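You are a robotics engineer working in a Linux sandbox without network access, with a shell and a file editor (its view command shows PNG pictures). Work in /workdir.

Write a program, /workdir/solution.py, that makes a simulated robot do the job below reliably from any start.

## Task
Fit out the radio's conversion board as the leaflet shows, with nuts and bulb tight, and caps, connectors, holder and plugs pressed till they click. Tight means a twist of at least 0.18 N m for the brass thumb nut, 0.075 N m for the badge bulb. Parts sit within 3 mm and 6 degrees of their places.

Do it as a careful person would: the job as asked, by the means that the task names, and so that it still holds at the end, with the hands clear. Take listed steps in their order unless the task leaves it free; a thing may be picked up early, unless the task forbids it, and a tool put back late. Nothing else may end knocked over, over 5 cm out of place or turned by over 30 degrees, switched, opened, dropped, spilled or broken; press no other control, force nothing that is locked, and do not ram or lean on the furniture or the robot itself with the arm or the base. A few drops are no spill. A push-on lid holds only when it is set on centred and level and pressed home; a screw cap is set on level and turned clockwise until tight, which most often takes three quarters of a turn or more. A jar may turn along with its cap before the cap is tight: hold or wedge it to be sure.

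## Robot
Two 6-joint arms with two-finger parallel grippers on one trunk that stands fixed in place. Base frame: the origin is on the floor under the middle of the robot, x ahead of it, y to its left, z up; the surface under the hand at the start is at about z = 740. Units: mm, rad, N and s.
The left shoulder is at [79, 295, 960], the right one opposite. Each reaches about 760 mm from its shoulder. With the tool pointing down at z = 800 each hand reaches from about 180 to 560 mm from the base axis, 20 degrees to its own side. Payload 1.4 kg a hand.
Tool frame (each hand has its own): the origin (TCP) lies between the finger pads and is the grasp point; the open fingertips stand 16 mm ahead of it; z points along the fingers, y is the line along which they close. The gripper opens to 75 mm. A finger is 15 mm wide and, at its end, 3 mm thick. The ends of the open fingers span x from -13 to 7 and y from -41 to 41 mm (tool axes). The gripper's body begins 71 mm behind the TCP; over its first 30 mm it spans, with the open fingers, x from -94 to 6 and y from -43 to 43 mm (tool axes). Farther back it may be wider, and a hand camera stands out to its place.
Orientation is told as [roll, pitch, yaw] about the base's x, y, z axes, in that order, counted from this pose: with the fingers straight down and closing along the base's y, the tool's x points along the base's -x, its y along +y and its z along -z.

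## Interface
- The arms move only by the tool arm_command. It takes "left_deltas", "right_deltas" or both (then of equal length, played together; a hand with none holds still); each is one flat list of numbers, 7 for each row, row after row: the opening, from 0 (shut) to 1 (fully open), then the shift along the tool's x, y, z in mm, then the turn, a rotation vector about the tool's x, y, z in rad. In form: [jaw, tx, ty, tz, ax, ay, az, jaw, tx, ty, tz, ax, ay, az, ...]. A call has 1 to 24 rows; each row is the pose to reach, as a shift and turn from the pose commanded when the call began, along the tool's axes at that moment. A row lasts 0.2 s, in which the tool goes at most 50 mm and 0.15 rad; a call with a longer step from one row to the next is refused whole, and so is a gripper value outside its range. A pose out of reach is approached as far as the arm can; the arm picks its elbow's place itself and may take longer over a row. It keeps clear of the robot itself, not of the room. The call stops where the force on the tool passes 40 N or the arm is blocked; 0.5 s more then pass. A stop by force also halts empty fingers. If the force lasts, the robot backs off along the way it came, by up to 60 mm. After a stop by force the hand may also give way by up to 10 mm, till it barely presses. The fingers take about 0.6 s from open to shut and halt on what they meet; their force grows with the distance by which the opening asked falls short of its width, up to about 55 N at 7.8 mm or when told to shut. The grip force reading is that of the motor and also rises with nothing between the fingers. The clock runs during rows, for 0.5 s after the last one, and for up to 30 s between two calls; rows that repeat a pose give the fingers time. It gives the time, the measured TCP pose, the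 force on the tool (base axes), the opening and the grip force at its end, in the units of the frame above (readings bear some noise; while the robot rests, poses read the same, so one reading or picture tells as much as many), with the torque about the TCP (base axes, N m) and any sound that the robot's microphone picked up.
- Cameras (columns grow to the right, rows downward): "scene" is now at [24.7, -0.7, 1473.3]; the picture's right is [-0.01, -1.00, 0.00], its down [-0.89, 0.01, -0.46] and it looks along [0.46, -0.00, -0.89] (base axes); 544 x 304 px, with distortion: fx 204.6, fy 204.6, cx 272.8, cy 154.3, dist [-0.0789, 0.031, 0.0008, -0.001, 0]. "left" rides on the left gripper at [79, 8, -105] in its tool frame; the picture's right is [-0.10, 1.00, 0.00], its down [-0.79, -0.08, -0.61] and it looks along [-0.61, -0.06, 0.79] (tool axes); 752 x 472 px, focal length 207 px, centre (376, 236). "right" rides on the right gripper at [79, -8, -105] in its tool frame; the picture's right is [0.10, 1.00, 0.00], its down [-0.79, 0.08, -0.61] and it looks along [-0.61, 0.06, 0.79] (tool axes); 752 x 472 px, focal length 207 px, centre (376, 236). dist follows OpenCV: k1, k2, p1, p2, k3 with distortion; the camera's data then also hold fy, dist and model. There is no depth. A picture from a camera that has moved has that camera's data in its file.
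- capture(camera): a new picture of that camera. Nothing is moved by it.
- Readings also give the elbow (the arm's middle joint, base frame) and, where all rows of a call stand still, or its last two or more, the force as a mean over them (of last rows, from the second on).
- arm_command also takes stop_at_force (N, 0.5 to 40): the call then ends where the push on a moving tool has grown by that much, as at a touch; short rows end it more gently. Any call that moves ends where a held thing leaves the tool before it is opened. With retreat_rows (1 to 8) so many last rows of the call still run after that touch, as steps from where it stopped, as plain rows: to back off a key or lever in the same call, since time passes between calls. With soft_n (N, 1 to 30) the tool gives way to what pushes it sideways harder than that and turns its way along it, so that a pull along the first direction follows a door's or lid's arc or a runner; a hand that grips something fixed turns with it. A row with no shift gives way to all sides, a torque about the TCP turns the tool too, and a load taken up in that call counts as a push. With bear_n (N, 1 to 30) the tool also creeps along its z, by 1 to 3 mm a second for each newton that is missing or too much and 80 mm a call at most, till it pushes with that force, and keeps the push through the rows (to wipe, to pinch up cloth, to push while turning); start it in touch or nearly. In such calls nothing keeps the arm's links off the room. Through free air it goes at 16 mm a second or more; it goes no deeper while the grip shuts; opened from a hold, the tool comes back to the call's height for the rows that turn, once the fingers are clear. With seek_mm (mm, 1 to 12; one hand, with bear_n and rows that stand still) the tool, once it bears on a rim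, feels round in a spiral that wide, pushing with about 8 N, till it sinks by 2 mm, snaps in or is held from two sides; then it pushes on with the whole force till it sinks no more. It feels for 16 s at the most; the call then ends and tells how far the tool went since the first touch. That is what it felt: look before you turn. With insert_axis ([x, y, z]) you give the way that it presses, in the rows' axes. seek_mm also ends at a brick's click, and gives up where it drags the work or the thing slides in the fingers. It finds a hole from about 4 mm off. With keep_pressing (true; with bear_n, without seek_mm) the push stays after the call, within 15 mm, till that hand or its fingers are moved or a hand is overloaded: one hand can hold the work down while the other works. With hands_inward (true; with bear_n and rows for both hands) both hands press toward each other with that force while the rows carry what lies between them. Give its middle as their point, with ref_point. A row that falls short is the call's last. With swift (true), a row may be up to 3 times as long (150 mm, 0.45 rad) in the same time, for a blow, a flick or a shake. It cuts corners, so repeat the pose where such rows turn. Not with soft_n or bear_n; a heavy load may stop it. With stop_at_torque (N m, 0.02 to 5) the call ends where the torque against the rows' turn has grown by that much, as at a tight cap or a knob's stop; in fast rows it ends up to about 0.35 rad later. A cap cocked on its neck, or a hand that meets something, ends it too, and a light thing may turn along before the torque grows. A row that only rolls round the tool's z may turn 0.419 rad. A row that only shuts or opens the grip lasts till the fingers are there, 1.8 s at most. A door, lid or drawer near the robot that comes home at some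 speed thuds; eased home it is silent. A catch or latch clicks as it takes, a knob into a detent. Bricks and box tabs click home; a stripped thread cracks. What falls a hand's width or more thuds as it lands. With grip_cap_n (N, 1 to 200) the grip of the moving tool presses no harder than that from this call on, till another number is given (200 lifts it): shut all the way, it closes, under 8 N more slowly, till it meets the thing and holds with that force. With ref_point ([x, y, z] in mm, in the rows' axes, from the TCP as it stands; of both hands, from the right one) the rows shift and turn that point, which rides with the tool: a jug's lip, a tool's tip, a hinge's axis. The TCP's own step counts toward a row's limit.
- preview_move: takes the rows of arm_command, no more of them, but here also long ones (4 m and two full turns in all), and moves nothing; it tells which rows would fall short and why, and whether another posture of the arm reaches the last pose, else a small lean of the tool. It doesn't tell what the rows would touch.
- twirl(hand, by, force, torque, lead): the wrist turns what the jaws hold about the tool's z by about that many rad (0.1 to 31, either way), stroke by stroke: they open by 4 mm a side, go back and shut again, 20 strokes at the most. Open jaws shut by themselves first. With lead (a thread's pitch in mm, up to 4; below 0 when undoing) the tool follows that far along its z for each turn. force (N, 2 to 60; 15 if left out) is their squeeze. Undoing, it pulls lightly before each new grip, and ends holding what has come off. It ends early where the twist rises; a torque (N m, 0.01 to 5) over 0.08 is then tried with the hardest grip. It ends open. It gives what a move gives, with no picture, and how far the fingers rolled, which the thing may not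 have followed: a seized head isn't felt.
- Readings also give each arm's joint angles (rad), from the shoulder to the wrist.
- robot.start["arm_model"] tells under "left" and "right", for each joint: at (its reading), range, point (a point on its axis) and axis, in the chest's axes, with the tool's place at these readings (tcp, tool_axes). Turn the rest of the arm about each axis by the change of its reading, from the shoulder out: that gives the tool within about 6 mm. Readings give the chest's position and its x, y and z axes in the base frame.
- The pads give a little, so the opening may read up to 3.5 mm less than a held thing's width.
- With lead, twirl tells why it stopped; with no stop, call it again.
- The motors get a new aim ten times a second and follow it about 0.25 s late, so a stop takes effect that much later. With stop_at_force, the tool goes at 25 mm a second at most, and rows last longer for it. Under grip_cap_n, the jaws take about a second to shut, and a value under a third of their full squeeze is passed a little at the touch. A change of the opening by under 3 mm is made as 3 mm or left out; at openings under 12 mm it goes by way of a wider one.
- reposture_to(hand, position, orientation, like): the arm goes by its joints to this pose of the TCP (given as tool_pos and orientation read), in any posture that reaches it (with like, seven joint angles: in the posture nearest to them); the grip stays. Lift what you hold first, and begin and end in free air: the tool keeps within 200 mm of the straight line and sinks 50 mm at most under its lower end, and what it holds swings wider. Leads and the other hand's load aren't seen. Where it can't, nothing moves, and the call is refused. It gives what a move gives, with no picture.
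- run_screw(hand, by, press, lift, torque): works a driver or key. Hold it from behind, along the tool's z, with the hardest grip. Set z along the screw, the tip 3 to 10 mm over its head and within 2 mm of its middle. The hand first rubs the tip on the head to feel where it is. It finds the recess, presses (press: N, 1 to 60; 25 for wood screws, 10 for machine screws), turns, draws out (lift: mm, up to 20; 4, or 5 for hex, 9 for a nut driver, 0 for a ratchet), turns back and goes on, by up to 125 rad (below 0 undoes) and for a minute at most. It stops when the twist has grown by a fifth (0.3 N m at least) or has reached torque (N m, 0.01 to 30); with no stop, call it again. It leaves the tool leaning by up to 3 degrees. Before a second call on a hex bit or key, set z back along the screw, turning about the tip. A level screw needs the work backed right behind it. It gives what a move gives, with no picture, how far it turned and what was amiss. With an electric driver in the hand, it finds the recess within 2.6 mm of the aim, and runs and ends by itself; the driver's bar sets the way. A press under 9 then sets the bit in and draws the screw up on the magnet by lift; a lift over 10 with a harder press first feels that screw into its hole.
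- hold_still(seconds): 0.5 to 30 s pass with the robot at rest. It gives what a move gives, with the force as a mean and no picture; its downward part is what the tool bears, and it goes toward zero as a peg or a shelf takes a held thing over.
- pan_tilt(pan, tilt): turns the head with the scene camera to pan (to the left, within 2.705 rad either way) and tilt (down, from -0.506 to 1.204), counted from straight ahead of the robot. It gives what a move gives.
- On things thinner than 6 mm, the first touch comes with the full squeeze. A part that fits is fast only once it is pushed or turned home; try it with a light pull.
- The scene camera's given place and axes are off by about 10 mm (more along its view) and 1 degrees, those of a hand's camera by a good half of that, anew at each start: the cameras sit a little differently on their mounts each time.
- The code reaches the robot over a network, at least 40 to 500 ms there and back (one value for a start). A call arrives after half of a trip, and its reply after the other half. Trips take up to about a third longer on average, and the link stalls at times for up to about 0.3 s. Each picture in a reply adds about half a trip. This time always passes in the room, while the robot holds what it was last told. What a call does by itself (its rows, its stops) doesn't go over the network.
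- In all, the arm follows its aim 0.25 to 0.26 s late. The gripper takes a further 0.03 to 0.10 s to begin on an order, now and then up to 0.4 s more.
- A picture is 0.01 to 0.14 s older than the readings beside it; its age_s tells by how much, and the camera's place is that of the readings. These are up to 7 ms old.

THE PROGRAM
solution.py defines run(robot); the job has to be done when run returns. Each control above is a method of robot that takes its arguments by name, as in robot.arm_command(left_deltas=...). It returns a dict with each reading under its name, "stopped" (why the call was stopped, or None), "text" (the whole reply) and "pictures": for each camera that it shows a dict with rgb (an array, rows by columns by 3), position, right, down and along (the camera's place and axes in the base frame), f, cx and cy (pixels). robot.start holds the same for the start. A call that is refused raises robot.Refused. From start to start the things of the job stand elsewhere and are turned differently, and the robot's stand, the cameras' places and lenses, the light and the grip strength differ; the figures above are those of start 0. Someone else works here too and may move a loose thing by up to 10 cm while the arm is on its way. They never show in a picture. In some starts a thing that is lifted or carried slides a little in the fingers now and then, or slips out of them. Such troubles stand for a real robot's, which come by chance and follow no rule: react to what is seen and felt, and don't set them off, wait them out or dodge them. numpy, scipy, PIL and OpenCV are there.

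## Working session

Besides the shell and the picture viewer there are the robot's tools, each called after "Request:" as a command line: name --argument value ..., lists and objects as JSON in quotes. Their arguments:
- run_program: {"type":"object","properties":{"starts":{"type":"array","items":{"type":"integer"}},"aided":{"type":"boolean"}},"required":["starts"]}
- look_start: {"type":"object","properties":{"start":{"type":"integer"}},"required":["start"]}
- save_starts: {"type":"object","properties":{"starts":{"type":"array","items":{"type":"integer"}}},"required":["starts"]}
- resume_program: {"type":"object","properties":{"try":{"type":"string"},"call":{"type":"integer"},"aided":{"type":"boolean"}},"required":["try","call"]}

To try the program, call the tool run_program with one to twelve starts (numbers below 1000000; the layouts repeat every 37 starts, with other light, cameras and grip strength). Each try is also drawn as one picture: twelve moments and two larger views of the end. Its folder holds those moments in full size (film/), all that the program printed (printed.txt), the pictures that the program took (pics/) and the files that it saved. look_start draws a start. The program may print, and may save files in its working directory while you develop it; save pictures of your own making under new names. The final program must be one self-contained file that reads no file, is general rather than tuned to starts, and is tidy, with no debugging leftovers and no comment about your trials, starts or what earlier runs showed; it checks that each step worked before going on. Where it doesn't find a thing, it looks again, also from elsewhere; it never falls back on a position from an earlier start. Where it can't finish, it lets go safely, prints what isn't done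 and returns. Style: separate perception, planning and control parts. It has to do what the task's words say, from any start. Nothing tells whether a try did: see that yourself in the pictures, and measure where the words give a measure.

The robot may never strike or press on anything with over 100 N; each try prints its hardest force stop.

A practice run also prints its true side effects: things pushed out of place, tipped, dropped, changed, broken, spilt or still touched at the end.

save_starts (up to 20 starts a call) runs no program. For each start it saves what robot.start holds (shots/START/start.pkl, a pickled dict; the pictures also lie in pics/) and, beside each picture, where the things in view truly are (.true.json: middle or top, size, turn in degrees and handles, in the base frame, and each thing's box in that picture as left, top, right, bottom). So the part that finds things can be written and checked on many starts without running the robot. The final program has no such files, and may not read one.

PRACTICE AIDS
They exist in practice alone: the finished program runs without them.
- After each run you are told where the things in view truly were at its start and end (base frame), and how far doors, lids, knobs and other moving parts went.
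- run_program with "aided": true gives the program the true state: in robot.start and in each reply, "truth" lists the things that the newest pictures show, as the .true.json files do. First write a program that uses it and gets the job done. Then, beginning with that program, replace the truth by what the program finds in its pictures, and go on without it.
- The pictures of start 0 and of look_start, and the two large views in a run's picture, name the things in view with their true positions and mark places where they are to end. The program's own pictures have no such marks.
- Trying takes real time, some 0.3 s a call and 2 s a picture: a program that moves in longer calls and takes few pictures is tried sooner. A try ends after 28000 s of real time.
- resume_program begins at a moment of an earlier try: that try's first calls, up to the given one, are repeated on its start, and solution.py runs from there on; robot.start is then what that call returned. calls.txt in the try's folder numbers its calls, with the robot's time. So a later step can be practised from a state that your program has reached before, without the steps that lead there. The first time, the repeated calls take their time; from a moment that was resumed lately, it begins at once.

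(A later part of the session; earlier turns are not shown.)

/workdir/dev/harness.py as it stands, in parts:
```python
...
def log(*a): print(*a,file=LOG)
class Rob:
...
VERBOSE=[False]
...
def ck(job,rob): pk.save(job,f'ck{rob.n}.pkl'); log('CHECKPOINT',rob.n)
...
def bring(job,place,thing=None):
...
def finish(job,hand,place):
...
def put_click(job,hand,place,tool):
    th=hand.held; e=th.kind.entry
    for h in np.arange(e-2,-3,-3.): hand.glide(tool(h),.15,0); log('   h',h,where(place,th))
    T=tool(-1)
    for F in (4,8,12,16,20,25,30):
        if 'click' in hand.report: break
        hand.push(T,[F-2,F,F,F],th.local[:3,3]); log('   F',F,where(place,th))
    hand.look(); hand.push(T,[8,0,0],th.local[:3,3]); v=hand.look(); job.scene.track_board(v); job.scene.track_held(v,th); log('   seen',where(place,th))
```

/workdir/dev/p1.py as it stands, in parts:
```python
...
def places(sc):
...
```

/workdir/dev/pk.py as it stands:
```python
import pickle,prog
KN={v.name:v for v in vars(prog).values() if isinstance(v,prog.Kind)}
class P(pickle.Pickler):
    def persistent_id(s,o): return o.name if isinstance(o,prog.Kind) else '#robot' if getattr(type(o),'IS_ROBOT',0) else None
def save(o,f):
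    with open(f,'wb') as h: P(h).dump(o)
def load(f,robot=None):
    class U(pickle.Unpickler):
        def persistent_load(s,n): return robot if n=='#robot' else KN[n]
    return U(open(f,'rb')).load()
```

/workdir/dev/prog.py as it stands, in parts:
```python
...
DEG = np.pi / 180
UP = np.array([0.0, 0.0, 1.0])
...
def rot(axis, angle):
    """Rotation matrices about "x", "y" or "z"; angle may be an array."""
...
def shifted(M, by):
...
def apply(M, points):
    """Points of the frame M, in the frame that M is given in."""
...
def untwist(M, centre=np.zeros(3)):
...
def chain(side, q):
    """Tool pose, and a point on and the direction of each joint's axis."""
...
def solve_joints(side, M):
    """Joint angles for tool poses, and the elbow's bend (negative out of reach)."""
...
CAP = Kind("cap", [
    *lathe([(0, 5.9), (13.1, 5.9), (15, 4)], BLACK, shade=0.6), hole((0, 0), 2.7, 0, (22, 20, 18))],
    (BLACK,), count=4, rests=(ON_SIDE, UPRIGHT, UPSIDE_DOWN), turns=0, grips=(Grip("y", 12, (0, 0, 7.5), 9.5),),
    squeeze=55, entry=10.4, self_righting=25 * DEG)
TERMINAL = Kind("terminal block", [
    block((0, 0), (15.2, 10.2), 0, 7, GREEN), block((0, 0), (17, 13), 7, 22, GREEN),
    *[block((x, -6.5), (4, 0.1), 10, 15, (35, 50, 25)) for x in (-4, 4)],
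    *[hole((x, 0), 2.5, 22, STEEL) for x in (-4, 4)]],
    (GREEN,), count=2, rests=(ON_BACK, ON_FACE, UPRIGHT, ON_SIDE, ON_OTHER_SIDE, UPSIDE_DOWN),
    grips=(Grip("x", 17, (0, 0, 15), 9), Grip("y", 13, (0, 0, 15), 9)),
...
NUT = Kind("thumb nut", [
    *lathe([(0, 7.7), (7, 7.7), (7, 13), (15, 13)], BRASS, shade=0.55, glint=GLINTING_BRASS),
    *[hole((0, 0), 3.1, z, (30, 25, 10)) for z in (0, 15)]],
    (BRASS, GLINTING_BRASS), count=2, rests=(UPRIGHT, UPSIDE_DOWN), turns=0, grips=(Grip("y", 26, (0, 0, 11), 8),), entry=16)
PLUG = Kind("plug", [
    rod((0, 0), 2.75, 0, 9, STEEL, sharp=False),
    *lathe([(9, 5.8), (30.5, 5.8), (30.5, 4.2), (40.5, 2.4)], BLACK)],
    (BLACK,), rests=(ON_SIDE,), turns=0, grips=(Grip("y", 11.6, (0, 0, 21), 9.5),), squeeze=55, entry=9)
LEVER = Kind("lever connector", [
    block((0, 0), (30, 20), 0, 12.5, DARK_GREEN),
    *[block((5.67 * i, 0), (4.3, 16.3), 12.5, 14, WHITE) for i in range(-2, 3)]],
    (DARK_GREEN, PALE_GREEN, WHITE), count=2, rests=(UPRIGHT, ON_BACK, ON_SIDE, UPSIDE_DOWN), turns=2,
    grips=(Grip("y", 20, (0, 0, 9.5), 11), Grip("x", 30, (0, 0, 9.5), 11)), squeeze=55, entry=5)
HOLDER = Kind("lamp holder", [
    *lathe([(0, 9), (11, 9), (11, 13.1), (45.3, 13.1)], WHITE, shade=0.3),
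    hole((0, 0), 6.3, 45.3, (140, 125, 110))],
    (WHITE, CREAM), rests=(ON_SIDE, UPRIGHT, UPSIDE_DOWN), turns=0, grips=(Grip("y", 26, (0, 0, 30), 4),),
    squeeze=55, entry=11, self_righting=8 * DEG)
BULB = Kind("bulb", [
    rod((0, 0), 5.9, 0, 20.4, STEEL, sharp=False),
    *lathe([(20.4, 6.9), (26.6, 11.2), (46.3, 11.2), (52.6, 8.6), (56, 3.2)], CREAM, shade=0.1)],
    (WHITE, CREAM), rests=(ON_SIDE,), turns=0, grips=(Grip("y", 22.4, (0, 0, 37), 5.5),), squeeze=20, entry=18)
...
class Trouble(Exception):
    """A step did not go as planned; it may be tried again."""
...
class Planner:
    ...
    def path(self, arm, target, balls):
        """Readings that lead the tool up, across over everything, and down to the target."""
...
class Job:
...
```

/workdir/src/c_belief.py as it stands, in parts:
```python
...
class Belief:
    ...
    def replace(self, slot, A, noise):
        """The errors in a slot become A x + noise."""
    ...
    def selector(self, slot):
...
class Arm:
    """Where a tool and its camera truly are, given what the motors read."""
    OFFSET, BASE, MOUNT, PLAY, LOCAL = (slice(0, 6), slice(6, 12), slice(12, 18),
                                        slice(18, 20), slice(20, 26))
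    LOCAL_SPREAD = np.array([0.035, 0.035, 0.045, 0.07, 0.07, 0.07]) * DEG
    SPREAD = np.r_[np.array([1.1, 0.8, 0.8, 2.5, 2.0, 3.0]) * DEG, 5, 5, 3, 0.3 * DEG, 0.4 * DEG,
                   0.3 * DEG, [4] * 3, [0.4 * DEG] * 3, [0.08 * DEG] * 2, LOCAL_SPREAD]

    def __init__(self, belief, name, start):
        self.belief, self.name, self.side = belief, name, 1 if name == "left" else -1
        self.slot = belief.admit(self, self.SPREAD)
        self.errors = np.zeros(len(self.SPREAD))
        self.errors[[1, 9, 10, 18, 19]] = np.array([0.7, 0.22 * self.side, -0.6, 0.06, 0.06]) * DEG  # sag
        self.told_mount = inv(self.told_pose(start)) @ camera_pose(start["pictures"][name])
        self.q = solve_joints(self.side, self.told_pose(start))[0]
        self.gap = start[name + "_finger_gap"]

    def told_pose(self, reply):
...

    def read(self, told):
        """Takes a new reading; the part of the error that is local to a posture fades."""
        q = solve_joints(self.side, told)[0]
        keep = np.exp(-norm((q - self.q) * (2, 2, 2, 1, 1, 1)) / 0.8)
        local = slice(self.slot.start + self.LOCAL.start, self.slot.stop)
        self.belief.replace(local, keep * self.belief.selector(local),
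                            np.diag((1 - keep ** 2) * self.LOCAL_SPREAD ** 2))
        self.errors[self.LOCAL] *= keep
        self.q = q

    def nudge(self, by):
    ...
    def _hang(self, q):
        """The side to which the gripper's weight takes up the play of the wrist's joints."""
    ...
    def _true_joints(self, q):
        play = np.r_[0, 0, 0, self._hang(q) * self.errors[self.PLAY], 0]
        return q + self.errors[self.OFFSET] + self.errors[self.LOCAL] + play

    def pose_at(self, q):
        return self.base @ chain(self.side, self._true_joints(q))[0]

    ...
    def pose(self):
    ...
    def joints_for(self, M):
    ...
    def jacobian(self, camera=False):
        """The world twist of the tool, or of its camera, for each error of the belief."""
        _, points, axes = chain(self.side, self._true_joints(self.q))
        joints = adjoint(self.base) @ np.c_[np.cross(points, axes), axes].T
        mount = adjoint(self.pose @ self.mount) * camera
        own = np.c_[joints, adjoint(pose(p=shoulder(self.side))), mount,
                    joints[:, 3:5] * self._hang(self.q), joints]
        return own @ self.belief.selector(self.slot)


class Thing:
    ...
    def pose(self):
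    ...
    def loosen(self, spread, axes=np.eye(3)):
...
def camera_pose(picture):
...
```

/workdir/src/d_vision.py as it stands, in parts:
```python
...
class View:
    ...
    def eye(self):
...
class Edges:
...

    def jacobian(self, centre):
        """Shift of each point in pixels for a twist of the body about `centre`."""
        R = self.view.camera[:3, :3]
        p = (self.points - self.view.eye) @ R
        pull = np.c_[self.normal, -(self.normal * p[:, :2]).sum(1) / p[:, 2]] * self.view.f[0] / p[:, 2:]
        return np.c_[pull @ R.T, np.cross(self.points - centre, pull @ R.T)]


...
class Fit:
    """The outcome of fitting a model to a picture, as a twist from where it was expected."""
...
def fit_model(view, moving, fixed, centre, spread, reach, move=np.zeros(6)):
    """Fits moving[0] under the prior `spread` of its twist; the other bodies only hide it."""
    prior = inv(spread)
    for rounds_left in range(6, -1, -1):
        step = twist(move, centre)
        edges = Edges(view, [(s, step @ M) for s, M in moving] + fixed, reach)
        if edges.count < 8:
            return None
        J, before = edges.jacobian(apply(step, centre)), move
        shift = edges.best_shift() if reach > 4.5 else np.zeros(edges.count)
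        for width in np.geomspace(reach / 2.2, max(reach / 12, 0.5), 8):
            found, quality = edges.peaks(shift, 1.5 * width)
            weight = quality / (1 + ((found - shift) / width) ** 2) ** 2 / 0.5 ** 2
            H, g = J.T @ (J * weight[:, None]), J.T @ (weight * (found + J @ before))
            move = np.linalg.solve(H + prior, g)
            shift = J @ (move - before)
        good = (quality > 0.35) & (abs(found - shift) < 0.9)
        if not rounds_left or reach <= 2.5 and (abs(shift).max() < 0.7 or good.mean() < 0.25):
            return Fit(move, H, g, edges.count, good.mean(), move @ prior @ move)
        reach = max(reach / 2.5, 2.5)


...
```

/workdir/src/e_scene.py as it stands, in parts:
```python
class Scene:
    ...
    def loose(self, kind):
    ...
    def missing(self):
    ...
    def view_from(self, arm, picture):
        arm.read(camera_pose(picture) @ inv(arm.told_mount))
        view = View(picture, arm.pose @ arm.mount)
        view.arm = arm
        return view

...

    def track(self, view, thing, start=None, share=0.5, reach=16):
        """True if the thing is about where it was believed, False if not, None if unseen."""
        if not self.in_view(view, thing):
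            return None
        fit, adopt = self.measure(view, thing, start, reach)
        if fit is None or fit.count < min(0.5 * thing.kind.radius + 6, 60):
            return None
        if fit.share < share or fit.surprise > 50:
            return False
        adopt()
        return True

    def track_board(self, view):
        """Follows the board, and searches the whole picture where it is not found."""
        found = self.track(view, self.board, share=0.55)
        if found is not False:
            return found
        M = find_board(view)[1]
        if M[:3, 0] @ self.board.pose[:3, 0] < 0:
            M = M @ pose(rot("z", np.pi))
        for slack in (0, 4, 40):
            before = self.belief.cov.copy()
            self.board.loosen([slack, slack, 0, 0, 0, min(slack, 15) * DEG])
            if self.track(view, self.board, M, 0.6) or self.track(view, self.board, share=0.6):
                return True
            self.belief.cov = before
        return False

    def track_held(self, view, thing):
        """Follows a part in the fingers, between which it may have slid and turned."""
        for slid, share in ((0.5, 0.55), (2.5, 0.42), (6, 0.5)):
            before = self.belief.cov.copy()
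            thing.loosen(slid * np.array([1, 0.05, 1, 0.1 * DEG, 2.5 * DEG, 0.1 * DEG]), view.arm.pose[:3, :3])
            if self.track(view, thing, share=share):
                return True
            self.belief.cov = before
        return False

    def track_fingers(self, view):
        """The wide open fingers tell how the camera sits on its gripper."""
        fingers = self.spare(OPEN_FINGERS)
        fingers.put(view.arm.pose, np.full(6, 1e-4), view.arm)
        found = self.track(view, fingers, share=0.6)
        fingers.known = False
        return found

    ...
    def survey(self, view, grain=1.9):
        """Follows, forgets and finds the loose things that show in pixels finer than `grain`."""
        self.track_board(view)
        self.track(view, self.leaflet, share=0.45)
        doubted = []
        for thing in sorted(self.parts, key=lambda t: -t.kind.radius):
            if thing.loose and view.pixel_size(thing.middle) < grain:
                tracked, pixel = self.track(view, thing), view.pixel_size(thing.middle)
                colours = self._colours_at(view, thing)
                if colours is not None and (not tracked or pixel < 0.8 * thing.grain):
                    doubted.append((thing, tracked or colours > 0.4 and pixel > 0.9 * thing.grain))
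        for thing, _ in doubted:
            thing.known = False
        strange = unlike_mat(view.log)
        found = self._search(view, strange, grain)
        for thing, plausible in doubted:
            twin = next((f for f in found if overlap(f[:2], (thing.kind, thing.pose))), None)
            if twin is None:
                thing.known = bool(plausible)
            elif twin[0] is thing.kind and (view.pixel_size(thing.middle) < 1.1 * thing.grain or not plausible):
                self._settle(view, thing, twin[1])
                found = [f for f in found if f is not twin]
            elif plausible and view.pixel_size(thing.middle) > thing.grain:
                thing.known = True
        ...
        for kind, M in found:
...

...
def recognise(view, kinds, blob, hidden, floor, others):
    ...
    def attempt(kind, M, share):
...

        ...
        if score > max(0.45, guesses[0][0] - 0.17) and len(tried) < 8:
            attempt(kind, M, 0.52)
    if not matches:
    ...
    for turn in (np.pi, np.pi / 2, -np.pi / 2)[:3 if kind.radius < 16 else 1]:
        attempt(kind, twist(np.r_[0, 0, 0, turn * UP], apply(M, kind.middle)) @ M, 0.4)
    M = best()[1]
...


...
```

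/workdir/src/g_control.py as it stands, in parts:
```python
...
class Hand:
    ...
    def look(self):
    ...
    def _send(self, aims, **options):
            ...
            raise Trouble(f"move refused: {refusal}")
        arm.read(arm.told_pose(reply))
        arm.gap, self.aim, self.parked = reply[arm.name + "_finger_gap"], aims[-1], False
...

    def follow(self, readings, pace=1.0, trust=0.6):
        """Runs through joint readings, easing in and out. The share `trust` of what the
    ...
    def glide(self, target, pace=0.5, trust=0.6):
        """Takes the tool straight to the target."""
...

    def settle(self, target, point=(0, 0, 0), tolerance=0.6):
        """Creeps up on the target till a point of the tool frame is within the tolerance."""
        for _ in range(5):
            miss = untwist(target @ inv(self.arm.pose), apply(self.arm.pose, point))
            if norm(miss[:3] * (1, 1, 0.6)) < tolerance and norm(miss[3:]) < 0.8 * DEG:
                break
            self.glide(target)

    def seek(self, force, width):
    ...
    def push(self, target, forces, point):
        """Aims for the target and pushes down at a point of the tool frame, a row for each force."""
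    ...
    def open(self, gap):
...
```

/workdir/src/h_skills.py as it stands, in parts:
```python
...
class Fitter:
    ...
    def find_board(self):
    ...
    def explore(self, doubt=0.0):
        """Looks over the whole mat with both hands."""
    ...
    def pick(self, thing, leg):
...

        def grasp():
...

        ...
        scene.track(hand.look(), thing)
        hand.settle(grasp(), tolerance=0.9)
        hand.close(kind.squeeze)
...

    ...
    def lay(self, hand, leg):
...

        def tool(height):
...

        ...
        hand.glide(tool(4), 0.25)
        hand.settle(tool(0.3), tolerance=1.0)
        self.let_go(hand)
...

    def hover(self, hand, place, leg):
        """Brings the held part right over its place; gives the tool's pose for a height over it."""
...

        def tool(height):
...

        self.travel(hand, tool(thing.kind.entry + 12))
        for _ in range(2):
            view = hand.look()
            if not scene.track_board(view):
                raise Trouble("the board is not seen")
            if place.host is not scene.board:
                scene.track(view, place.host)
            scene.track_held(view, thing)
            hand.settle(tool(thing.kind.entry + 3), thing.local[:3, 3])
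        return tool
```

```bash
cd /workdir && python - <<'EOF'
def sub(f,*pairs):
    s=open(f).read()
    for a,b in pairs:
        assert a in s,(f,a); s=s.replace(a,b)
    open(f,'w').write(s)
open('dev/ed.py','w').write('''def sub(f,*pairs):
    f='/workdir/'+f; s=open(f).read()
    for a,b in pairs:
        assert s.count(a)>=1,(f,a); s=s.replace(a,b)
    open(f,'w').write(s)
''')
sub('src/c_belief.py',
("""    OFFSET, BASE, MOUNT, PLAY, LOCAL = (slice(0, 6), slice(6, 12), slice(12, 18),
                                        slice(18, 20), slice(20, 26))
    LOCAL_SPREAD = np.array([0.035, 0.035, 0.045, 0.07, 0.07, 0.07]) * DEG
""","""    OFFSET, BASE, MOUNT, PLAY, LOCAL, JITTER = (slice(0, 6), slice(6, 12), slice(12, 18),
                                                slice(18, 20), slice(20, 26), slice(26, 29))
    BACKLASH = 0.12 * DEG       # of the first joint, to either side
    PASSING = np.r_[np.array([0.045, 0.035, 0.045, 0.07, 0.07, 0.07]) * DEG, 0.45, 0.45, 0.3]
"""),
("[0.08 * DEG] * 2, LOCAL_SPREAD]","[0.08 * DEG] * 2, PASSING]"),
("""        self.gap = start[name + "_finger_gap"]
""","""        self.gap, self.slack = start[name + "_finger_gap"], 0.0
"""),
('''    def read(self, told):
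        """Takes a new reading; the part of the error that is local to a posture fades."""
        q = solve_joints(self.side, told)[0]
        keep = np.exp(-norm((q - self.q) * (2, 2, 2, 1, 1, 1)) / 0.8)
        local = slice(self.slot.start + self.LOCAL.start, self.slot.stop)
        self.belief.replace(local, keep * self.belief.selector(local),
                            np.diag((1 - keep ** 2) * self.LOCAL_SPREAD ** 2))
        self.errors[self.LOCAL] *= keep
        self.q = q
''','''    def moved_to(self, told):
        """Takes the reading after a move; the errors that belong to one posture fade."""
        q = solve_joints(self.side, told)[0]
        keep = np.r_[[0.75 * np.exp(-norm((q - self.q) * (2, 2, 2, 1, 1, 1)) / 0.8)] * 6, 0, 0, 0]
        passing = slice(self.slot.start + self.LOCAL.start, self.slot.stop)
        self.belief.replace(passing, keep[:, None] * self.belief.selector(passing),
                            np.diag((1 - keep ** 2) * self.PASSING ** 2))
        self.errors[self.LOCAL.start:] *= keep
        self.slack = np.clip(self.slack - (q[0] - self.q[0]), -self.BACKLASH, self.BACKLASH)
        self.q = q
'''),
("""        play = np.r_[0, 0, 0, self._hang(q) * self.errors[self.PLAY], 0]
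""","""        slack = np.clip(self.slack - (q[0] - self.q[0]), -self.BACKLASH, self.BACKLASH)
        play = np.r_[slack, 0, 0, self._hang(q) * self.errors[self.PLAY], 0]
"""),
("return self.base @ chain(self.side, self._true_joints(q))[0]","return shifted(self.base @ chain(self.side, self._true_joints(q))[0], self.errors[self.JITTER])"),
("joints[:, 3:5] * self._hang(self.q), joints]","joints[:, 3:5] * self._hang(self.q), joints, np.eye(6, 3)]"))
sub('src/e_scene.py',("        arm.read(camera_pose(picture) @ inv(arm.told_mount))\n","        arm.q = solve_joints(arm.side, camera_pose(picture) @ inv(arm.told_mount))[0]\n"),
("""        found = self.track(view, self.board, share=0.55)
        if found is not False:
            return found
        M = find_board(view)[1]
        if M[:3, 0] @ self.board.pose[:3, 0] < 0:
            M = M @ pose(rot("z", np.pi))
        for slack in (0, 4, 40):
            before = self.belief.cov.copy()
            self.board.loosen([slack, slack, 0, 0, 0, min(slack, 15) * DEG])
            if self.track(view, self.board, M, 0.6) or self.track(view, self.board, share=0.6):
                return True
            self.belief.cov = before
        return False
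""","""        found = self.track(view, self.board)
        if found is not False:
            return found
        M = find_board(view)[1]
        if M[:3, 0] @ self.board.pose[:3, 0] < 0:
            M = M @ pose(rot("z", np.pi))
        for slack, start in ((0, M), (3, None), (40, M)):
            before = self.belief.cov.copy()
            self.board.loosen([slack, slack, 0, 0, 0, min(slack, 30) * DEG / 2])
            if self.track(view, self.board, start, 0.55):
                return True
            self.belief.cov = before
        return False
"""),("def track(self, view, thing, start=None, share=0.5, reach=16)","def track(self, view, thing, start=None, share=0.45, reach=16)"),
("attempt(kind, M, 0.52)","attempt(kind, M, 0.48)"),("@ M, 0.4)","@ M, 0.36)"),("share=0.45)\n        doubted","share=0.35)\n        doubted"),("fingers, share=0.6)","fingers, share=0.55)"),
("((0.5, 0.55), (2.5, 0.42), (6, 0.5))","((0.5, 0.5), (2.5, 0.4), (6, 0.48))"))
sub('src/d_vision.py',("return Fit(move, H, g, edges.count, good.mean(), move @ prior @ move)","return Fit(move, H, g, edges.count, edges.share(good), move @ prior @ move)"),
("    def jacobian(self, centre):",'''    def share(self, good):
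        """The share of good points, with extra weight on the direction that has the fewest."""
        weights = (self.normal @ rot("z", np.arange(12) * 15 * DEG)[:, :2, 0].T) ** 2 + 1e-3
        return (good.mean() + (good @ weights / weights.sum(0)).min()) / 2

    def jacobian(self, centre):'''))
sub('src/g_control.py',("arm.read(arm.told_pose(reply))","arm.moved_to(arm.told_pose(reply))"),
('''    def settle(self, target, point=(0, 0, 0), tolerance=0.6):
        """Creeps up on the target till a point of the tool frame is within the tolerance."""
        for _ in range(5):
            miss = untwist(target @ inv(self.arm.pose), apply(self.arm.pose, point))
            if norm(miss[:3] * (1, 1, 0.6)) < tolerance and norm(miss[3:]) < 0.8 * DEG:
                break
            self.glide(target)
''','''    def miss(self, target, point=(0, 0, 0)):
        """The shift that would take a point of the tool frame to where the target has it."""
        return apply(target, point) - apply(self.arm.pose, point)

    def settle(self, target, point=(0, 0, 0), tolerance=1.1):
        """Comes down on the target, and hops till the point is within the tolerance.
        Always arriving from above keeps the joints' friction the same."""
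        for _ in range(4):
            miss = self.miss(target, point)
            if norm(miss * (1, 1, 0.7)) < tolerance:
                break
            self.follow([self.arm.joints_for(M) for M in (shifted(target, 5 * UP), target)], 0.12)
'''))
sub('src/h_skills.py',("hand.settle(grasp(), tolerance=0.9)","hand.settle(grasp(), tolerance=1.4)"),("hand.settle(tool(0.3), tolerance=1.0)","hand.glide(tool(0.3), 0.1)"),
("""        for _ in range(2):
            view = hand.look()
            if not scene.track_board(view):
                raise Trouble("the board is not seen")
            if place.host is not scene.board:
                scene.track(view, place.host)
            scene.track_held(view, thing)
            hand.settle(tool(thing.kind.entry + 3), thing.local[:3, 3])
""","""        for again in (False, True):
            view = hand.look()
            seen = scene.track_board(view)
            if place.host is not scene.board:
                seen = scene.track(view, place.host) or seen
            if not seen:
                raise Trouble("the board is not seen")
            scene.track_held(view, thing)
            if again:
                hand.settle(tool(thing.kind.entry + 3), thing.local[:3, 3])
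            else:
                hand.glide(tool(thing.kind.entry + 3), 0.15)
"""))
sub('dev/harness.py',("if 'click' in hand.report: break","if 'heard' in hand.report: break"),("for h in np.arange(e-2,-3,-3.)","for h in np.arange(e-4,-3,-4.)"),("hand.look(); hand.push(T,[8,0,0]","hand.push(T,[F*.7,F*.3,0,0]"),
("who[:4]","who[:3]"))
EOF
./build.sh; cat > solution.py <<'EOF'
import sys; sys.path.insert(0,'/workdir/dev')
from harness import *
def run(robot):
    rob=Rob(robot); job=Job(rob); f=job.fitter; VERBOSE[0]=True; which=int(os.getcwd().split('start')[-1])//37
    f.find_board(); f.explore(); log('missing',[k.name for k in job.scene.missing()]); ck(job,rob)
    for i in [range(11),(11,12,13),(16,17,18,19)][which]:
        place=job.places[i]
        if not job.scene.loose(place.kind): f.explore()
        hand,leg=bring(job,place); tool=f.hover(hand,place,leg); ck(job,rob)
        if place.kind in(NUT,BULB): return
        (put_click if place.kind in(CAP,TERMINAL,LEVER,PLUG,HOLDER) else put_rest)(job,hand,place,tool)
        finish(job,hand,place); ck(job,rob)
EOF
```

```text
(no output)
```

Request:
run_program --starts '[0,37,74]'

```text
start 0: the program crashed; ended at 458 s after 270 calls; force stops 0; side effects: cb amp is still touched; cb cap0 is still touched; picture: runs/017_start0/film.png
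truly, at the start (base frame, mm): conversion board middle [476.0, 76.0, 778.0], turned -93.0 degrees; red amplifier module middle [549.0, -167.0, 751.0], turned 16.0 degrees; white spacer middle [516.0, -88.0, 747.0], turned 147.0 degrees; white spacer middle [610.0, 142.0, 747.0], turned 158.0 degrees; white spacer middle [439.0, -207.0, 747.0], turned -79.0 degrees; black power supply middle [541.0, 311.0, 756.0], turned 31.0 degrees; wooden clamp bar middle [300.0, 186.0, 746.0], turned -160.0 degrees; black post cap middle [442.0, -302.0, 746.0], turned -131.0 degrees; black post cap middle [299.0, -71.0, 746.0], turned 76.0 degrees; black post cap middle [486.0, -254.0, 746.0], turned -111.0 degrees; black post cap middle [341.0, -92.0, 746.0], turned -155.0 degrees; green terminal block middle [288.0, -139.0, 746.0], turned 174.0 degrees; green terminal block middle [610.0, -39.0, 746.0], turned -128.0 degrees; brass thumb nut middle [308.0, 108.0, 747.0], turned 12.0 degrees; brass thumb nut middle [414.0, 281.0, 747.0], turned -105.0 degrees; green lever connector middle [386.0, 399.0, 747.0], turned 0.0 degrees
truly, at the end (base frame, mm): conversion board middle [476.0, 76.0, 778.0], turned -93.0 degrees; red amplifier module middle [435.0, 140.0, 780.0], turned -92.0 degrees; white spacer middle [401.0, 92.0, 762.0], turned 24.0 degrees; white spacer middle [405.0, 190.0, 762.0], turned -99.0 degrees; white spacer middle [469.0, 187.0, 762.0], turned -69.0 degrees; white spacer middle [465.0, 89.0, 762.0], turned -178.0 degrees; black power supply middle [541.0, 311.0, 756.0], turned 31.0 degrees; wooden clamp bar middle [300.0, 186.0, 746.0], turned -160.0 degrees; black post cap middle [405.0, 190.0, 778.0], turned -150.0 degrees; black post cap middle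 [465.0, 89.0, 778.0], turned 145.0 degrees; green terminal block middle [610.0, -39.0, 746.0], turned -128.0 degrees; brass thumb nut middle [308.0, 108.0, 747.0], turned 12.0 degrees; brass thumb nut middle [414.0, 281.0, 747.0], turned -105.0 degrees; green lever connector middle [386.0, 399.0, 747.0], turned 0.0 degrees; green lever connector middle [653.0, 399.0, 747.0], turned 119.0 degrees; badge bulb middle [384.0, 338.0, 750.0], turned 40.0 degrees
Traceback (most recent call last):
  File "/workdir/dev/prog.py", line 1556, in _send
    reply = self.robot.arm_command(**{arm.name + "_deltas": list(map(float, rows))}, **options)
  File "/workdir/dev/harness.py", line 15, in f
    try: r=getattr(s.r,name)(**kw)
           ~~~~~~~~~~~~~~~~~^^^^^^
Refused: row 2 steps farther than a row can; nothing moved

During handling of the above exception, another exception occurred:

Traceback (most recent call last):
  File "solution.py", line 11, in run
    (put_click if place.kind in(CAP,TERMINAL,LEVER,PLUG,HOLDER) else put_rest)(job,hand,place,tool)
    ~~~~~~~~~~~~~~~~~~~~~~~~~~~~~~~~~~~~~~~~~~~~~~~~~~~~~~~~~~~~~~~~~~~~~~~~~~^^^^^^^^^^^^^^^^^^^^^
  File "/workdir/dev/harness.py", line 82, in put_click
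    hand.push(T,[F*.7,F*.3,0,0],th.local[:3,3]); v=hand.look(); job.scene.track_board(v); job.scene.track_held(v,th); log('   seen',where(place,th))
    ~~~~~~~~~^^^^^^^^^^^^^^^^^^^^^^^^^^^^^^^^^^
  File "/workdir/dev/prog.py", line 1611, in push
    return self._send([chain(self.arm.side, q + force * lever / self.STIFFNESS)[0] for force in forces])
           ~~~~~~~~~~^^^^^^^^^^^^^^^^^^^^^^^^^^^^^^^^^^^^^^^^^^^^^^^^^^^^^^^^^^^^^^^^^^^^^^^^^^^^^^^^^^^
  File "/workdir/dev/prog.py", line 1558, in _send
    raise Trouble(f"move refused: {refusal}")
prog.Trouble: move refused: row 2 steps farther than a row can; nothing moved

start 37: the program ran to its end; ended at 127 s after 87 calls; force stops 0; side effects: cb nut1 is still touched; picture: runs/017_start37/film.png
truly, at the start (base frame, mm): conversion board middle [476.0, 76.0, 778.0], turned -93.0 degrees; red amplifier module middle [549.0, -168.0, 751.0], turned 16.0 degrees; white spacer middle [516.0, -88.0, 747.0], turned 147.0 degrees; white spacer middle [591.0, -93.0, 747.0], turned -108.0 degrees; white spacer middle [610.0, 142.0, 747.0], turned 158.0 degrees; white spacer middle [439.0, -207.0, 747.0], turned -79.0 degrees; black power supply middle [542.0, 311.0, 756.0], turned 31.0 degrees; wooden clamp bar middle [300.0, 186.0, 746.0], turned -160.0 degrees; black post cap middle [442.0, -302.0, 746.0], turned -131.0 degrees; black post cap middle [299.0, -71.0, 746.0], turned 76.0 degrees; black post cap middle [486.0, -254.0, 746.0], turned -111.0 degrees; black post cap middle [341.0, -93.0, 746.0], turned -155.0 degrees; green terminal block middle [288.0, -139.0, 746.0], turned 174.0 degrees; green terminal block middle [610.0, -39.0, 746.0], turned -128.0 degrees; brass thumb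 nut middle [308.0, 108.0, 747.0], turned 12.0 degrees; brass thumb nut middle [414.0, 280.0, 747.0], turned -105.0 degrees
truly, at the end (base frame, mm): conversion board middle [476.0, 76.0, 778.0], turned -93.0 degrees; red amplifier module middle [549.0, -168.0, 751.0], turned 16.0 degrees; white spacer middle [516.0, -88.0, 747.0], turned 147.0 degrees; white spacer middle [591.0, -93.0, 747.0], turned -108.0 degrees; white spacer middle [610.0, 142.0, 747.0], turned 158.0 degrees; white spacer middle [439.0, -207.0, 747.0], turned -79.0 degrees; black power supply middle [532.0, 137.0, 771.0], turned -93.0 degrees; wooden clamp bar middle [531.0, 132.0, 793.0], turned -93.0 degrees; black post cap middle [442.0, -302.0, 746.0], turned -131.0 degrees; black post cap middle [486.0, -254.0, 746.0], turned -111.0 degrees; green terminal block middle [288.0, -139.0, 746.0], turned 174.0 degrees; green terminal block middle [610.0, -39.0, 746.0], turned -128.0 degrees; brass thumb nut middle [308.0, 108.0, 747.0], turned 12.0 degrees; brass thumb nut middle [564.0, 131.0, 825.0], turned -63.0 degrees; green lever connector middle [653.0, 399.0, 747.0], turned 119.0 degrees; badge lamp holder middle [443.0, -150.0, 753.0], turned -11.0 degrees

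start 74: the program ran to its end; ended at 258 s after 145 calls; force stops 0; side effects: cb bulb is still touched; picture: runs/017_start74/film.png
truly, at the start (base frame, mm): conversion board middle [476.0, 76.0, 778.0], turned -93.0 degrees; red amplifier module middle [549.0, -168.0, 751.0], turned 16.0 degrees; white spacer middle [516.0, -88.0, 747.0], turned 147.0 degrees; white spacer middle [591.0, -93.0, 747.0], turned -108.0 degrees; white spacer middle [610.0, 142.0, 747.0], turned 158.0 degrees; white spacer middle [439.0, -207.0, 747.0], turned -79.0 degrees; black power supply middle [542.0, 311.0, 756.0], turned 31.0 degrees; wooden clamp bar middle [300.0, 186.0, 746.0], turned -160.0 degrees; black post cap middle [442.0, -302.0, 746.0], turned -131.0 degrees; black post cap middle [299.0, -71.0, 746.0], turned 76.0 degrees; black post cap middle [486.0, -254.0, 746.0], turned -111.0 degrees; black post cap middle [341.0, -93.0, 746.0], turned -155.0 degrees; green terminal block middle [288.0, -139.0, 746.0], turned 174.0 degrees; green terminal block middle [610.0, -39.0, 746.0], turned -128.0 degrees; brass thumb nut middle [308.0, 108.0, 747.0], turned 12.0 degrees; brass thumb nut middle [414.0, 280.0, 747.0], turned -105.0 degrees
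truly, at the end (base frame, mm): conversion board middle [476.0, 76.0, 778.0], turned -93.0 degrees; red amplifier module middle [549.0, -168.0, 751.0], turned 16.0 degrees; white spacer middle [516.0, -88.0, 747.0], turned 147.0 degrees; white spacer middle [591.0, -93.0, 747.0], turned -108.0 degrees; white spacer middle [610.0, 142.0, 747.0], turned 158.0 degrees; white spacer middle [439.0, -207.0, 747.0], turned -79.0 degrees; black power supply middle [542.0, 311.0, 756.0], turned 31.0 degrees; wooden clamp bar middle [300.0, 186.0, 746.0], turned -160.0 degrees; black post cap middle [442.0, -302.0, 746.0], turned -131.0 degrees; black post cap middle [486.0, -254.0, 746.0], turned -111.0 degrees; green terminal block middle [288.0, -139.0, 746.0], turned 174.0 degrees; green terminal block middle [610.0, -39.0, 746.0], turned -128.0 degrees; brass thumb nut middle [308.0, 108.0, 747.0], turned 12.0 degrees; brass thumb nut middle [414.0, 280.0, 747.0], turned -105.0 degrees; green lever connector middle [422.0, 34.0, 763.0], turned -93.0 degrees; green lever connector middle [420.0, -20.0, 765.0], turned 87.0 degrees
```

```bash
cd /workdir && for s in 37 74; do grep "LEG\|peck\|down \|seen\|rests\|CHECK\|^   h \|^   F \|heard\|push" runs/017_start$s/log.txt | sed 's/<put_click<[^ ]*//' | cut -c1-150; done
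```

```text
CHECKPOINT 30
  LEG power supply [546. 310. 756.] left cost 1.7 yaw 31 tilt 20 -> yaw -93 tilt 20 final width 43
CHECKPOINT 47
   peck (0, 0) [ 1.08  0.05  0.64  0.06 -0.31 -0.11]
   rests [ 1.35  0.61 -0.28 -0.11  0.07  0.12]
CHECKPOINT 51
  LEG clamp bar [303. 185. 746.] left cost 1.5 yaw -70 tilt 15 -> yaw -3 tilt 15 final width 22
CHECKPOINT 67
   peck (0, 0) [-0.39  0.53 21.57  0.21  0.22  0.24]
   down [-0.63 -0.39  0.31  0.09  0.21  0.22]
   rests [-0.79 -1.08  0.99 -0.19 -0.19  0.1 ]
CHECKPOINT 72
  LEG thumb nut [417. 280. 747.] left cost 1.3 yaw -45 tilt 25 -> yaw -3 tilt 25 final width 26
CHECKPOINT 87
CHECKPOINT 30
  LEG lever connector [389. 400. 747.] left cost 1.6 yaw -0 tilt 0 -> yaw -93 tilt -0 final width 20
CHECKPOINT 43
   h 1.0 [-0.12 -0.57  2.67 -0.4  -0.22  0.05]
45 91s l push 4 [420.2  38.3 775.6] F [-4.51  3.34  6.57] M [-0.09 -0.04  0.  ] gap 19.0 55.2
   F 4 [ 0.05 -0.71 -0.03 -0.4  -0.01 -0.05]
46 93s l push 4 [420.5  38.8 775. ] F [-1.66  0.38  9.8 ] M [-0.1 -0.1  0. ] gap 19.0 55.3
   F 8 [-0.   -0.72 -0.65 -0.51  0.08 -0.01]
47 95s l push 4 [420.2  38.9 774.5] F [ 2.13 -2.77 13.18] M [-0.02 -0.02  0.03] gap 19.0 55.1
   F 12 [-0.25 -0.78 -1.09 -0.27 -0.03  0.03]
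48 96s l push 4 [419.5  38.4 773.6] F [-2.3   1.38 16.58] M [-0.11 -0.01  0.01] gap 19.0 55.0
   F 16 [-0.   -1.27 -2.   -0.27  0.13 -0.03]
49 98s l push 4 [420.3  39.2 773.5] F [-4.67  1.1  18.  ] M [-0.11 -0.24 -0.06] gap 19.0 55.4
   F 20 [ 0.25 -1.29 -2.15 -0.5   0.23  0.02]
50 100s l push 4 [420.   39.3 772.6] F [-2.67 -0.43 22.73] M [-0.19 -0.28  0.01] gap 19.0 55.2
   F 25 [-0.05 -1.5  -3.06 -0.61  0.34 -0.06]
51 102s l push 4 [419.7  39.2 772.2] F [-2.91  0.21 26.62] M [-0.19 -0.19 -0.01] gap 19.0 55.1
   F 30 [-0.14 -1.65 -3.46 -0.61  0.33 -0.03]
52 103s l push 4 [421.5  39.6 775.9] F [-2.4  0.2  4.8] M [-0.01 -0.09 -0.01] gap 19.0 55.3
   seen [ 0.5   0.19  0.11 -0.17  0.57 -0.13]
   rests [-0.19  0.12  1.04  0.1   0.82 -0.17]
CHECKPOINT 56
  LEG lever connector [656. 401. 747.] left cost 2.8 yaw 29 tilt 35 -> yaw -60 tilt 35 [ 360. -165.  740.] width 30
  LEG lever connector [ 361. -166.  747.] right cost 1.6 yaw 29 tilt -0 -> yaw 87 tilt 0 final width 20
CHECKPOINT 90
   h 1.0 [ 1.2   0.41  3.29 -0.05  0.03  0.21]
92 171s r push 4 [414.1 -13.1 783.4] F [ 0.87  1.25 12.4 ] M [0.18 0.2  0.  ] gap 19.0 55.3
   F 4 [ 0.97  0.34  2.01 -0.04  0.25  0.14]
93 172s r push 4 [414.4 -14.  782.8] F [-3.49 -2.68 14.13] M [ 0.24  0.08 -0.01] gap 19.0 55.1
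   F 8 [0.71 0.59 1.43 0.02 0.31 0.13]
94 174s r push 4 [414.  -13.7 782.4] F [ 2.1   2.25 17.69] M [0.19 0.23 0.  ] gap 19.0 54.7
   F 12 [1.01 1.02 1.03 0.12 0.18 0.13]
95 176s r push 4 [413.9 -13.9 782. ] F [-1.4  -1.52 19.3 ] M [ 0.23  0.15 -0.01] gap 19.0 55.4
   F 16 [0.86 1.15 0.63 0.12 0.18 0.13]
96 177s r push 4 [413.9 -14.4 781.5] F [-1.9  -1.58 23.58] M [0.28 0.13 0.02] gap 19.0 54.7
   F 20 [0.68 1.4  0.13 0.12 0.12 0.24]
97 179s r push 4 [412.8 -15.4 779.6] F [-0.86 -0.31 26.77] M [ 0.31 -0.06  0.01] gap 19.0 55.0
   F 25 [-0.38  2.74 -1.72  0.54  0.49  0.09]
98 180s r push 4 [411.7 -15.5 777.5] F [-0.81 -0.92 28.91] M [ 0.35  0.16 -0.02] gap 19.0 54.9
   F 30 [-0.91  3.65 -3.8   0.78  0.58  0.15]
99 182s r push 4 [415.6 -14.9 784.2] F [-4.2 -2.8  6.5] M [ 0.09 -0.09  0.07] gap 19.0 54.6
   seen [ 3.81  0.36  3.62 -0.07 -0.12  0.19]
   rests [ 1.45 -0.04  4.18  0.01 -2.54  0.42]
CHECKPOINT 103
  LEG lamp holder [ 445. -150.  753.] right cost 1.7 yaw -11 tilt 40 -> yaw -78 tilt -50 final width 26
CHECKPOINT 117
   h 7.0 [ 1.4  -0.1  11.    0.04 -0.4  -0.  ]
   h 3.0 [ 3.31 -0.02 10.42  0.34 -1.41 -0.  ]
   h -1.0 [ 3.98  0.91  9.8   0.45 -1.94 -0.  ]
121 216s r push 4 [522.8 -14.7 798.1] F [-7.25 -3.01  8.9 ] M [-0.03  0.09 -0.03] gap 25.0 55.1
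   F 4 [ 3.2   0.49  8.01  0.61 -2.15  0.  ]
122 218s r push 4 [522.5 -14.8 797.1] F [ 2.74 -3.26 10.8 ] M [-0.08  0.13 -0.03] gap 25.0 54.8
   F 8 [ 3.33  0.89  7.06  0.77 -2.4   0.  ]
123 219s r push 4 [522.  -14.8 795.7] F [ 0.55 -5.07 14.85] M [-0.04  0.07  0.03] gap 25.0 55.2
   F 12 [ 3.03  1.15  5.59  0.5  -2.26 -0.  ]
124 221s r push 4 [521.9 -15.1 787.9] F [ 0.44 -2.34 13.72] M [-0.12  0.04  0.  ] gap 25.0 55.5 heard: snap
   F 16 [-0.2   0.81 -2.41  0.51 -0.36 -0.  ]
125 223s r push 4 [522.8 -13.8 792.6] F [-2.9 -3.1  1.8] M [ 0.    0.03 -0.01] gap 25.0 54.8
   seen [ 0.45  0.1   1.67  0.3  -1.33 -0.  ]
   rests [-0.9  -1.09  1.28 -0.72  0.49  0.  ]
CHECKPOINT 129
  LEG bulb [386. 339. 751.] left cost 1.5 yaw -30 tilt 50 -> yaw -153 tilt -41 final width 22.4
CHECKPOINT 145
```

```bash
cd /workdir && grep "LEG\|peck\|down \|seen\|rests\|CHECK\|^   h \|^   F \|heard\|push" runs/017_start0/log.txt | sed 's/<put_click<[^ ]*//' | cut -c1-150 | grep -v CHECK | awk 'NR<22 || NR>44'; cd dev; python sv.py 017_start74 53 56 100 126 s60
```

```text
  LEG spacer [611. 146. 747.] left cost 1.7 yaw 105 tilt -20 -> yaw -122 tilt -20 final width 12
   peck (0, 0) [-0.35  0.49 19.56  0.4   0.08 -0.  ]
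   down [-0.29  0.33  0.02  0.62  0.05  0.  ]
   rests [-0.75  1.64 -0.57 -0.18 -0.46 -0.  ]
  LEG spacer [ 441. -205.  747.] right cost 1.6 yaw -90 tilt -15 -> yaw 163 tilt -15 final width 12
   peck (0, 0) [-2.82 -1.67 17.57 -0.73  0.49 -0.  ]
   down [-6.14  0.22 12.78 -0.03  2.87 -0.  ]
   rests [-1.4  -0.17 -0.2   0.14 -0.18 -0.  ]
  LEG spacer [593. -91. 747.] right cost 1.8 yaw 45 tilt 30 -> yaw 58 tilt 30 final width 12
   peck (0, 0) [-1.5   0.67 24.6   0.19 -0.03 -0.  ]
   peck (0, 0) [ 0.44 -1.36 15.88 -0.21 -0.2   0.  ]
   down [-0.16 -1.33  1.36 -0.18  0.07  0.  ]
   rests [ 0.17 -0.45  0.61 -0.1  -0.09 -0.  ]
  LEG spacer [518. -85. 747.] right cost 1.4 yaw -75 tilt -5 -> yaw 162 tilt -5 final width 12
   peck (0, 0) [-1.17 -0.68 19.62 -0.3   0.25 -0.  ]
   down [-0.78 -0.88  1.97 -0.17  0.23  0.  ]
   rests [-0.47  0.36 -0.68 -0.03 -0.11  0.  ]
  LEG amplifier [ 552. -165.  752.] right cost 1.5 yaw 106 tilt 35 -> yaw -2 tilt 35 final width 38
   peck (0, 0) [ 0.26  0.83  4.72  0.13 -0.03 -0.2 ]
   down [ 0.3   0.98 -0.37  0.13 -0.03 -0.24]
   rests [ 0.23  0.53  0.29 -0.13 -0.1   0.06]
234 399s l push 4 [465.7  91.6 792.4] F [ 0.75 -0.15  8.3 ] M [ 0.09  0.02 -0.03] gap 10.4 54.8
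   F 8 [-0.17  0.54 -1.17 -0.08  0.2   0.  ]
235 400s l push 4 [466.3  92.5 791.7] F [ 2.67 -0.76 13.31] M [ 0.13 -0.02  0.  ] gap 10.4 54.9
   F 12 [ 0.38  0.32 -1.88 -0.08  0.21  0.  ]
236 402s l push 4 [465.1  91.7 790.3] F [ 1.6   1.09 15.94] M [ 0.04 -0.03 -0.02] gap 10.4 54.9 heard: snap
   F 16 [ 1.13  0.93 -3.26  0.04 -0.01  0.  ]
237 403s l push 4 [465.7  90.2 792.1] F [-5.3  3.3  0.7] M [-0.05  0.03 -0.03] gap 10.4 55.6
   seen [ 0.22 -0.6  -0.67 -0.04  0.75  0.  ]
   rests [-0.01 -0.5  -0.22 -0.08  0.06 -0.  ]
  LEG cap [ 443. -300.  746.] right cost 2.3 yaw 49 tilt -30 -> yaw 27 tilt 60 final width 12
   h 6.4 [ 0.02  0.32  8.46  0.19 -0.02 -0.  ]
   h 2.4000000000000004 [ 1.27  0.6   6.66  0.22 -0.27 -0.  ]
   h -1.5999999999999996 [ 1.47  0.4   2.45  0.22 -0.27  0.  ]
264 450s r push 4 [386.8 192.3 795.7] F [1.42 1.05 3.68] M [-0.1  -0.03 -0.02] gap 10.9 55.0
   F 4 [ 0.44  1.18 -0.22  0.68 -0.24  0.  ]
265 451s r push 4 [386.1 192.3 794.1] F [0.94 1.   7.34] M [-0.05 -0.06  0.07] gap 10.9 54.8
   F 8 [ 0.01  0.95 -1.85  0.61 -0.05  0.  ]
266 453s r push 4 [385.  191.7 791.9] F [ 0.82  0.51 10.83] M [-0.04 -0.05  0.07] gap 10.9 54.5
   F 12 [-1.23  0.42 -4.06  0.15  0.34  0.  ]
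267 454s r push 4 [384.2 191.1 790.5] F [ 1.85  2.4  12.19] M [-0.01 -0.09  0.06] gap 10.9 55.3
   F 16 [-2.17  0.29 -5.45  0.32  0.19  0.  ]
268 456s r push 4 [385.  189.3 788.3] F [ 0.64  0.11 15.8 ] M [-0.02 -0.17  0.02] gap 10.9 55.0
   F 20 [-3.45 -0.07 -7.72  0.01  0.79  0.  ]
269 457s r push 4 [382.6 188.5 784.9] F [ 2.92  4.85 17.71] M [-0.03 -0.21  0.08] gap 10.9 55.1 heard: snap
   F 25 [ -5.44  -0.8  -11.13  -0.05   1.05   0.  ]
```

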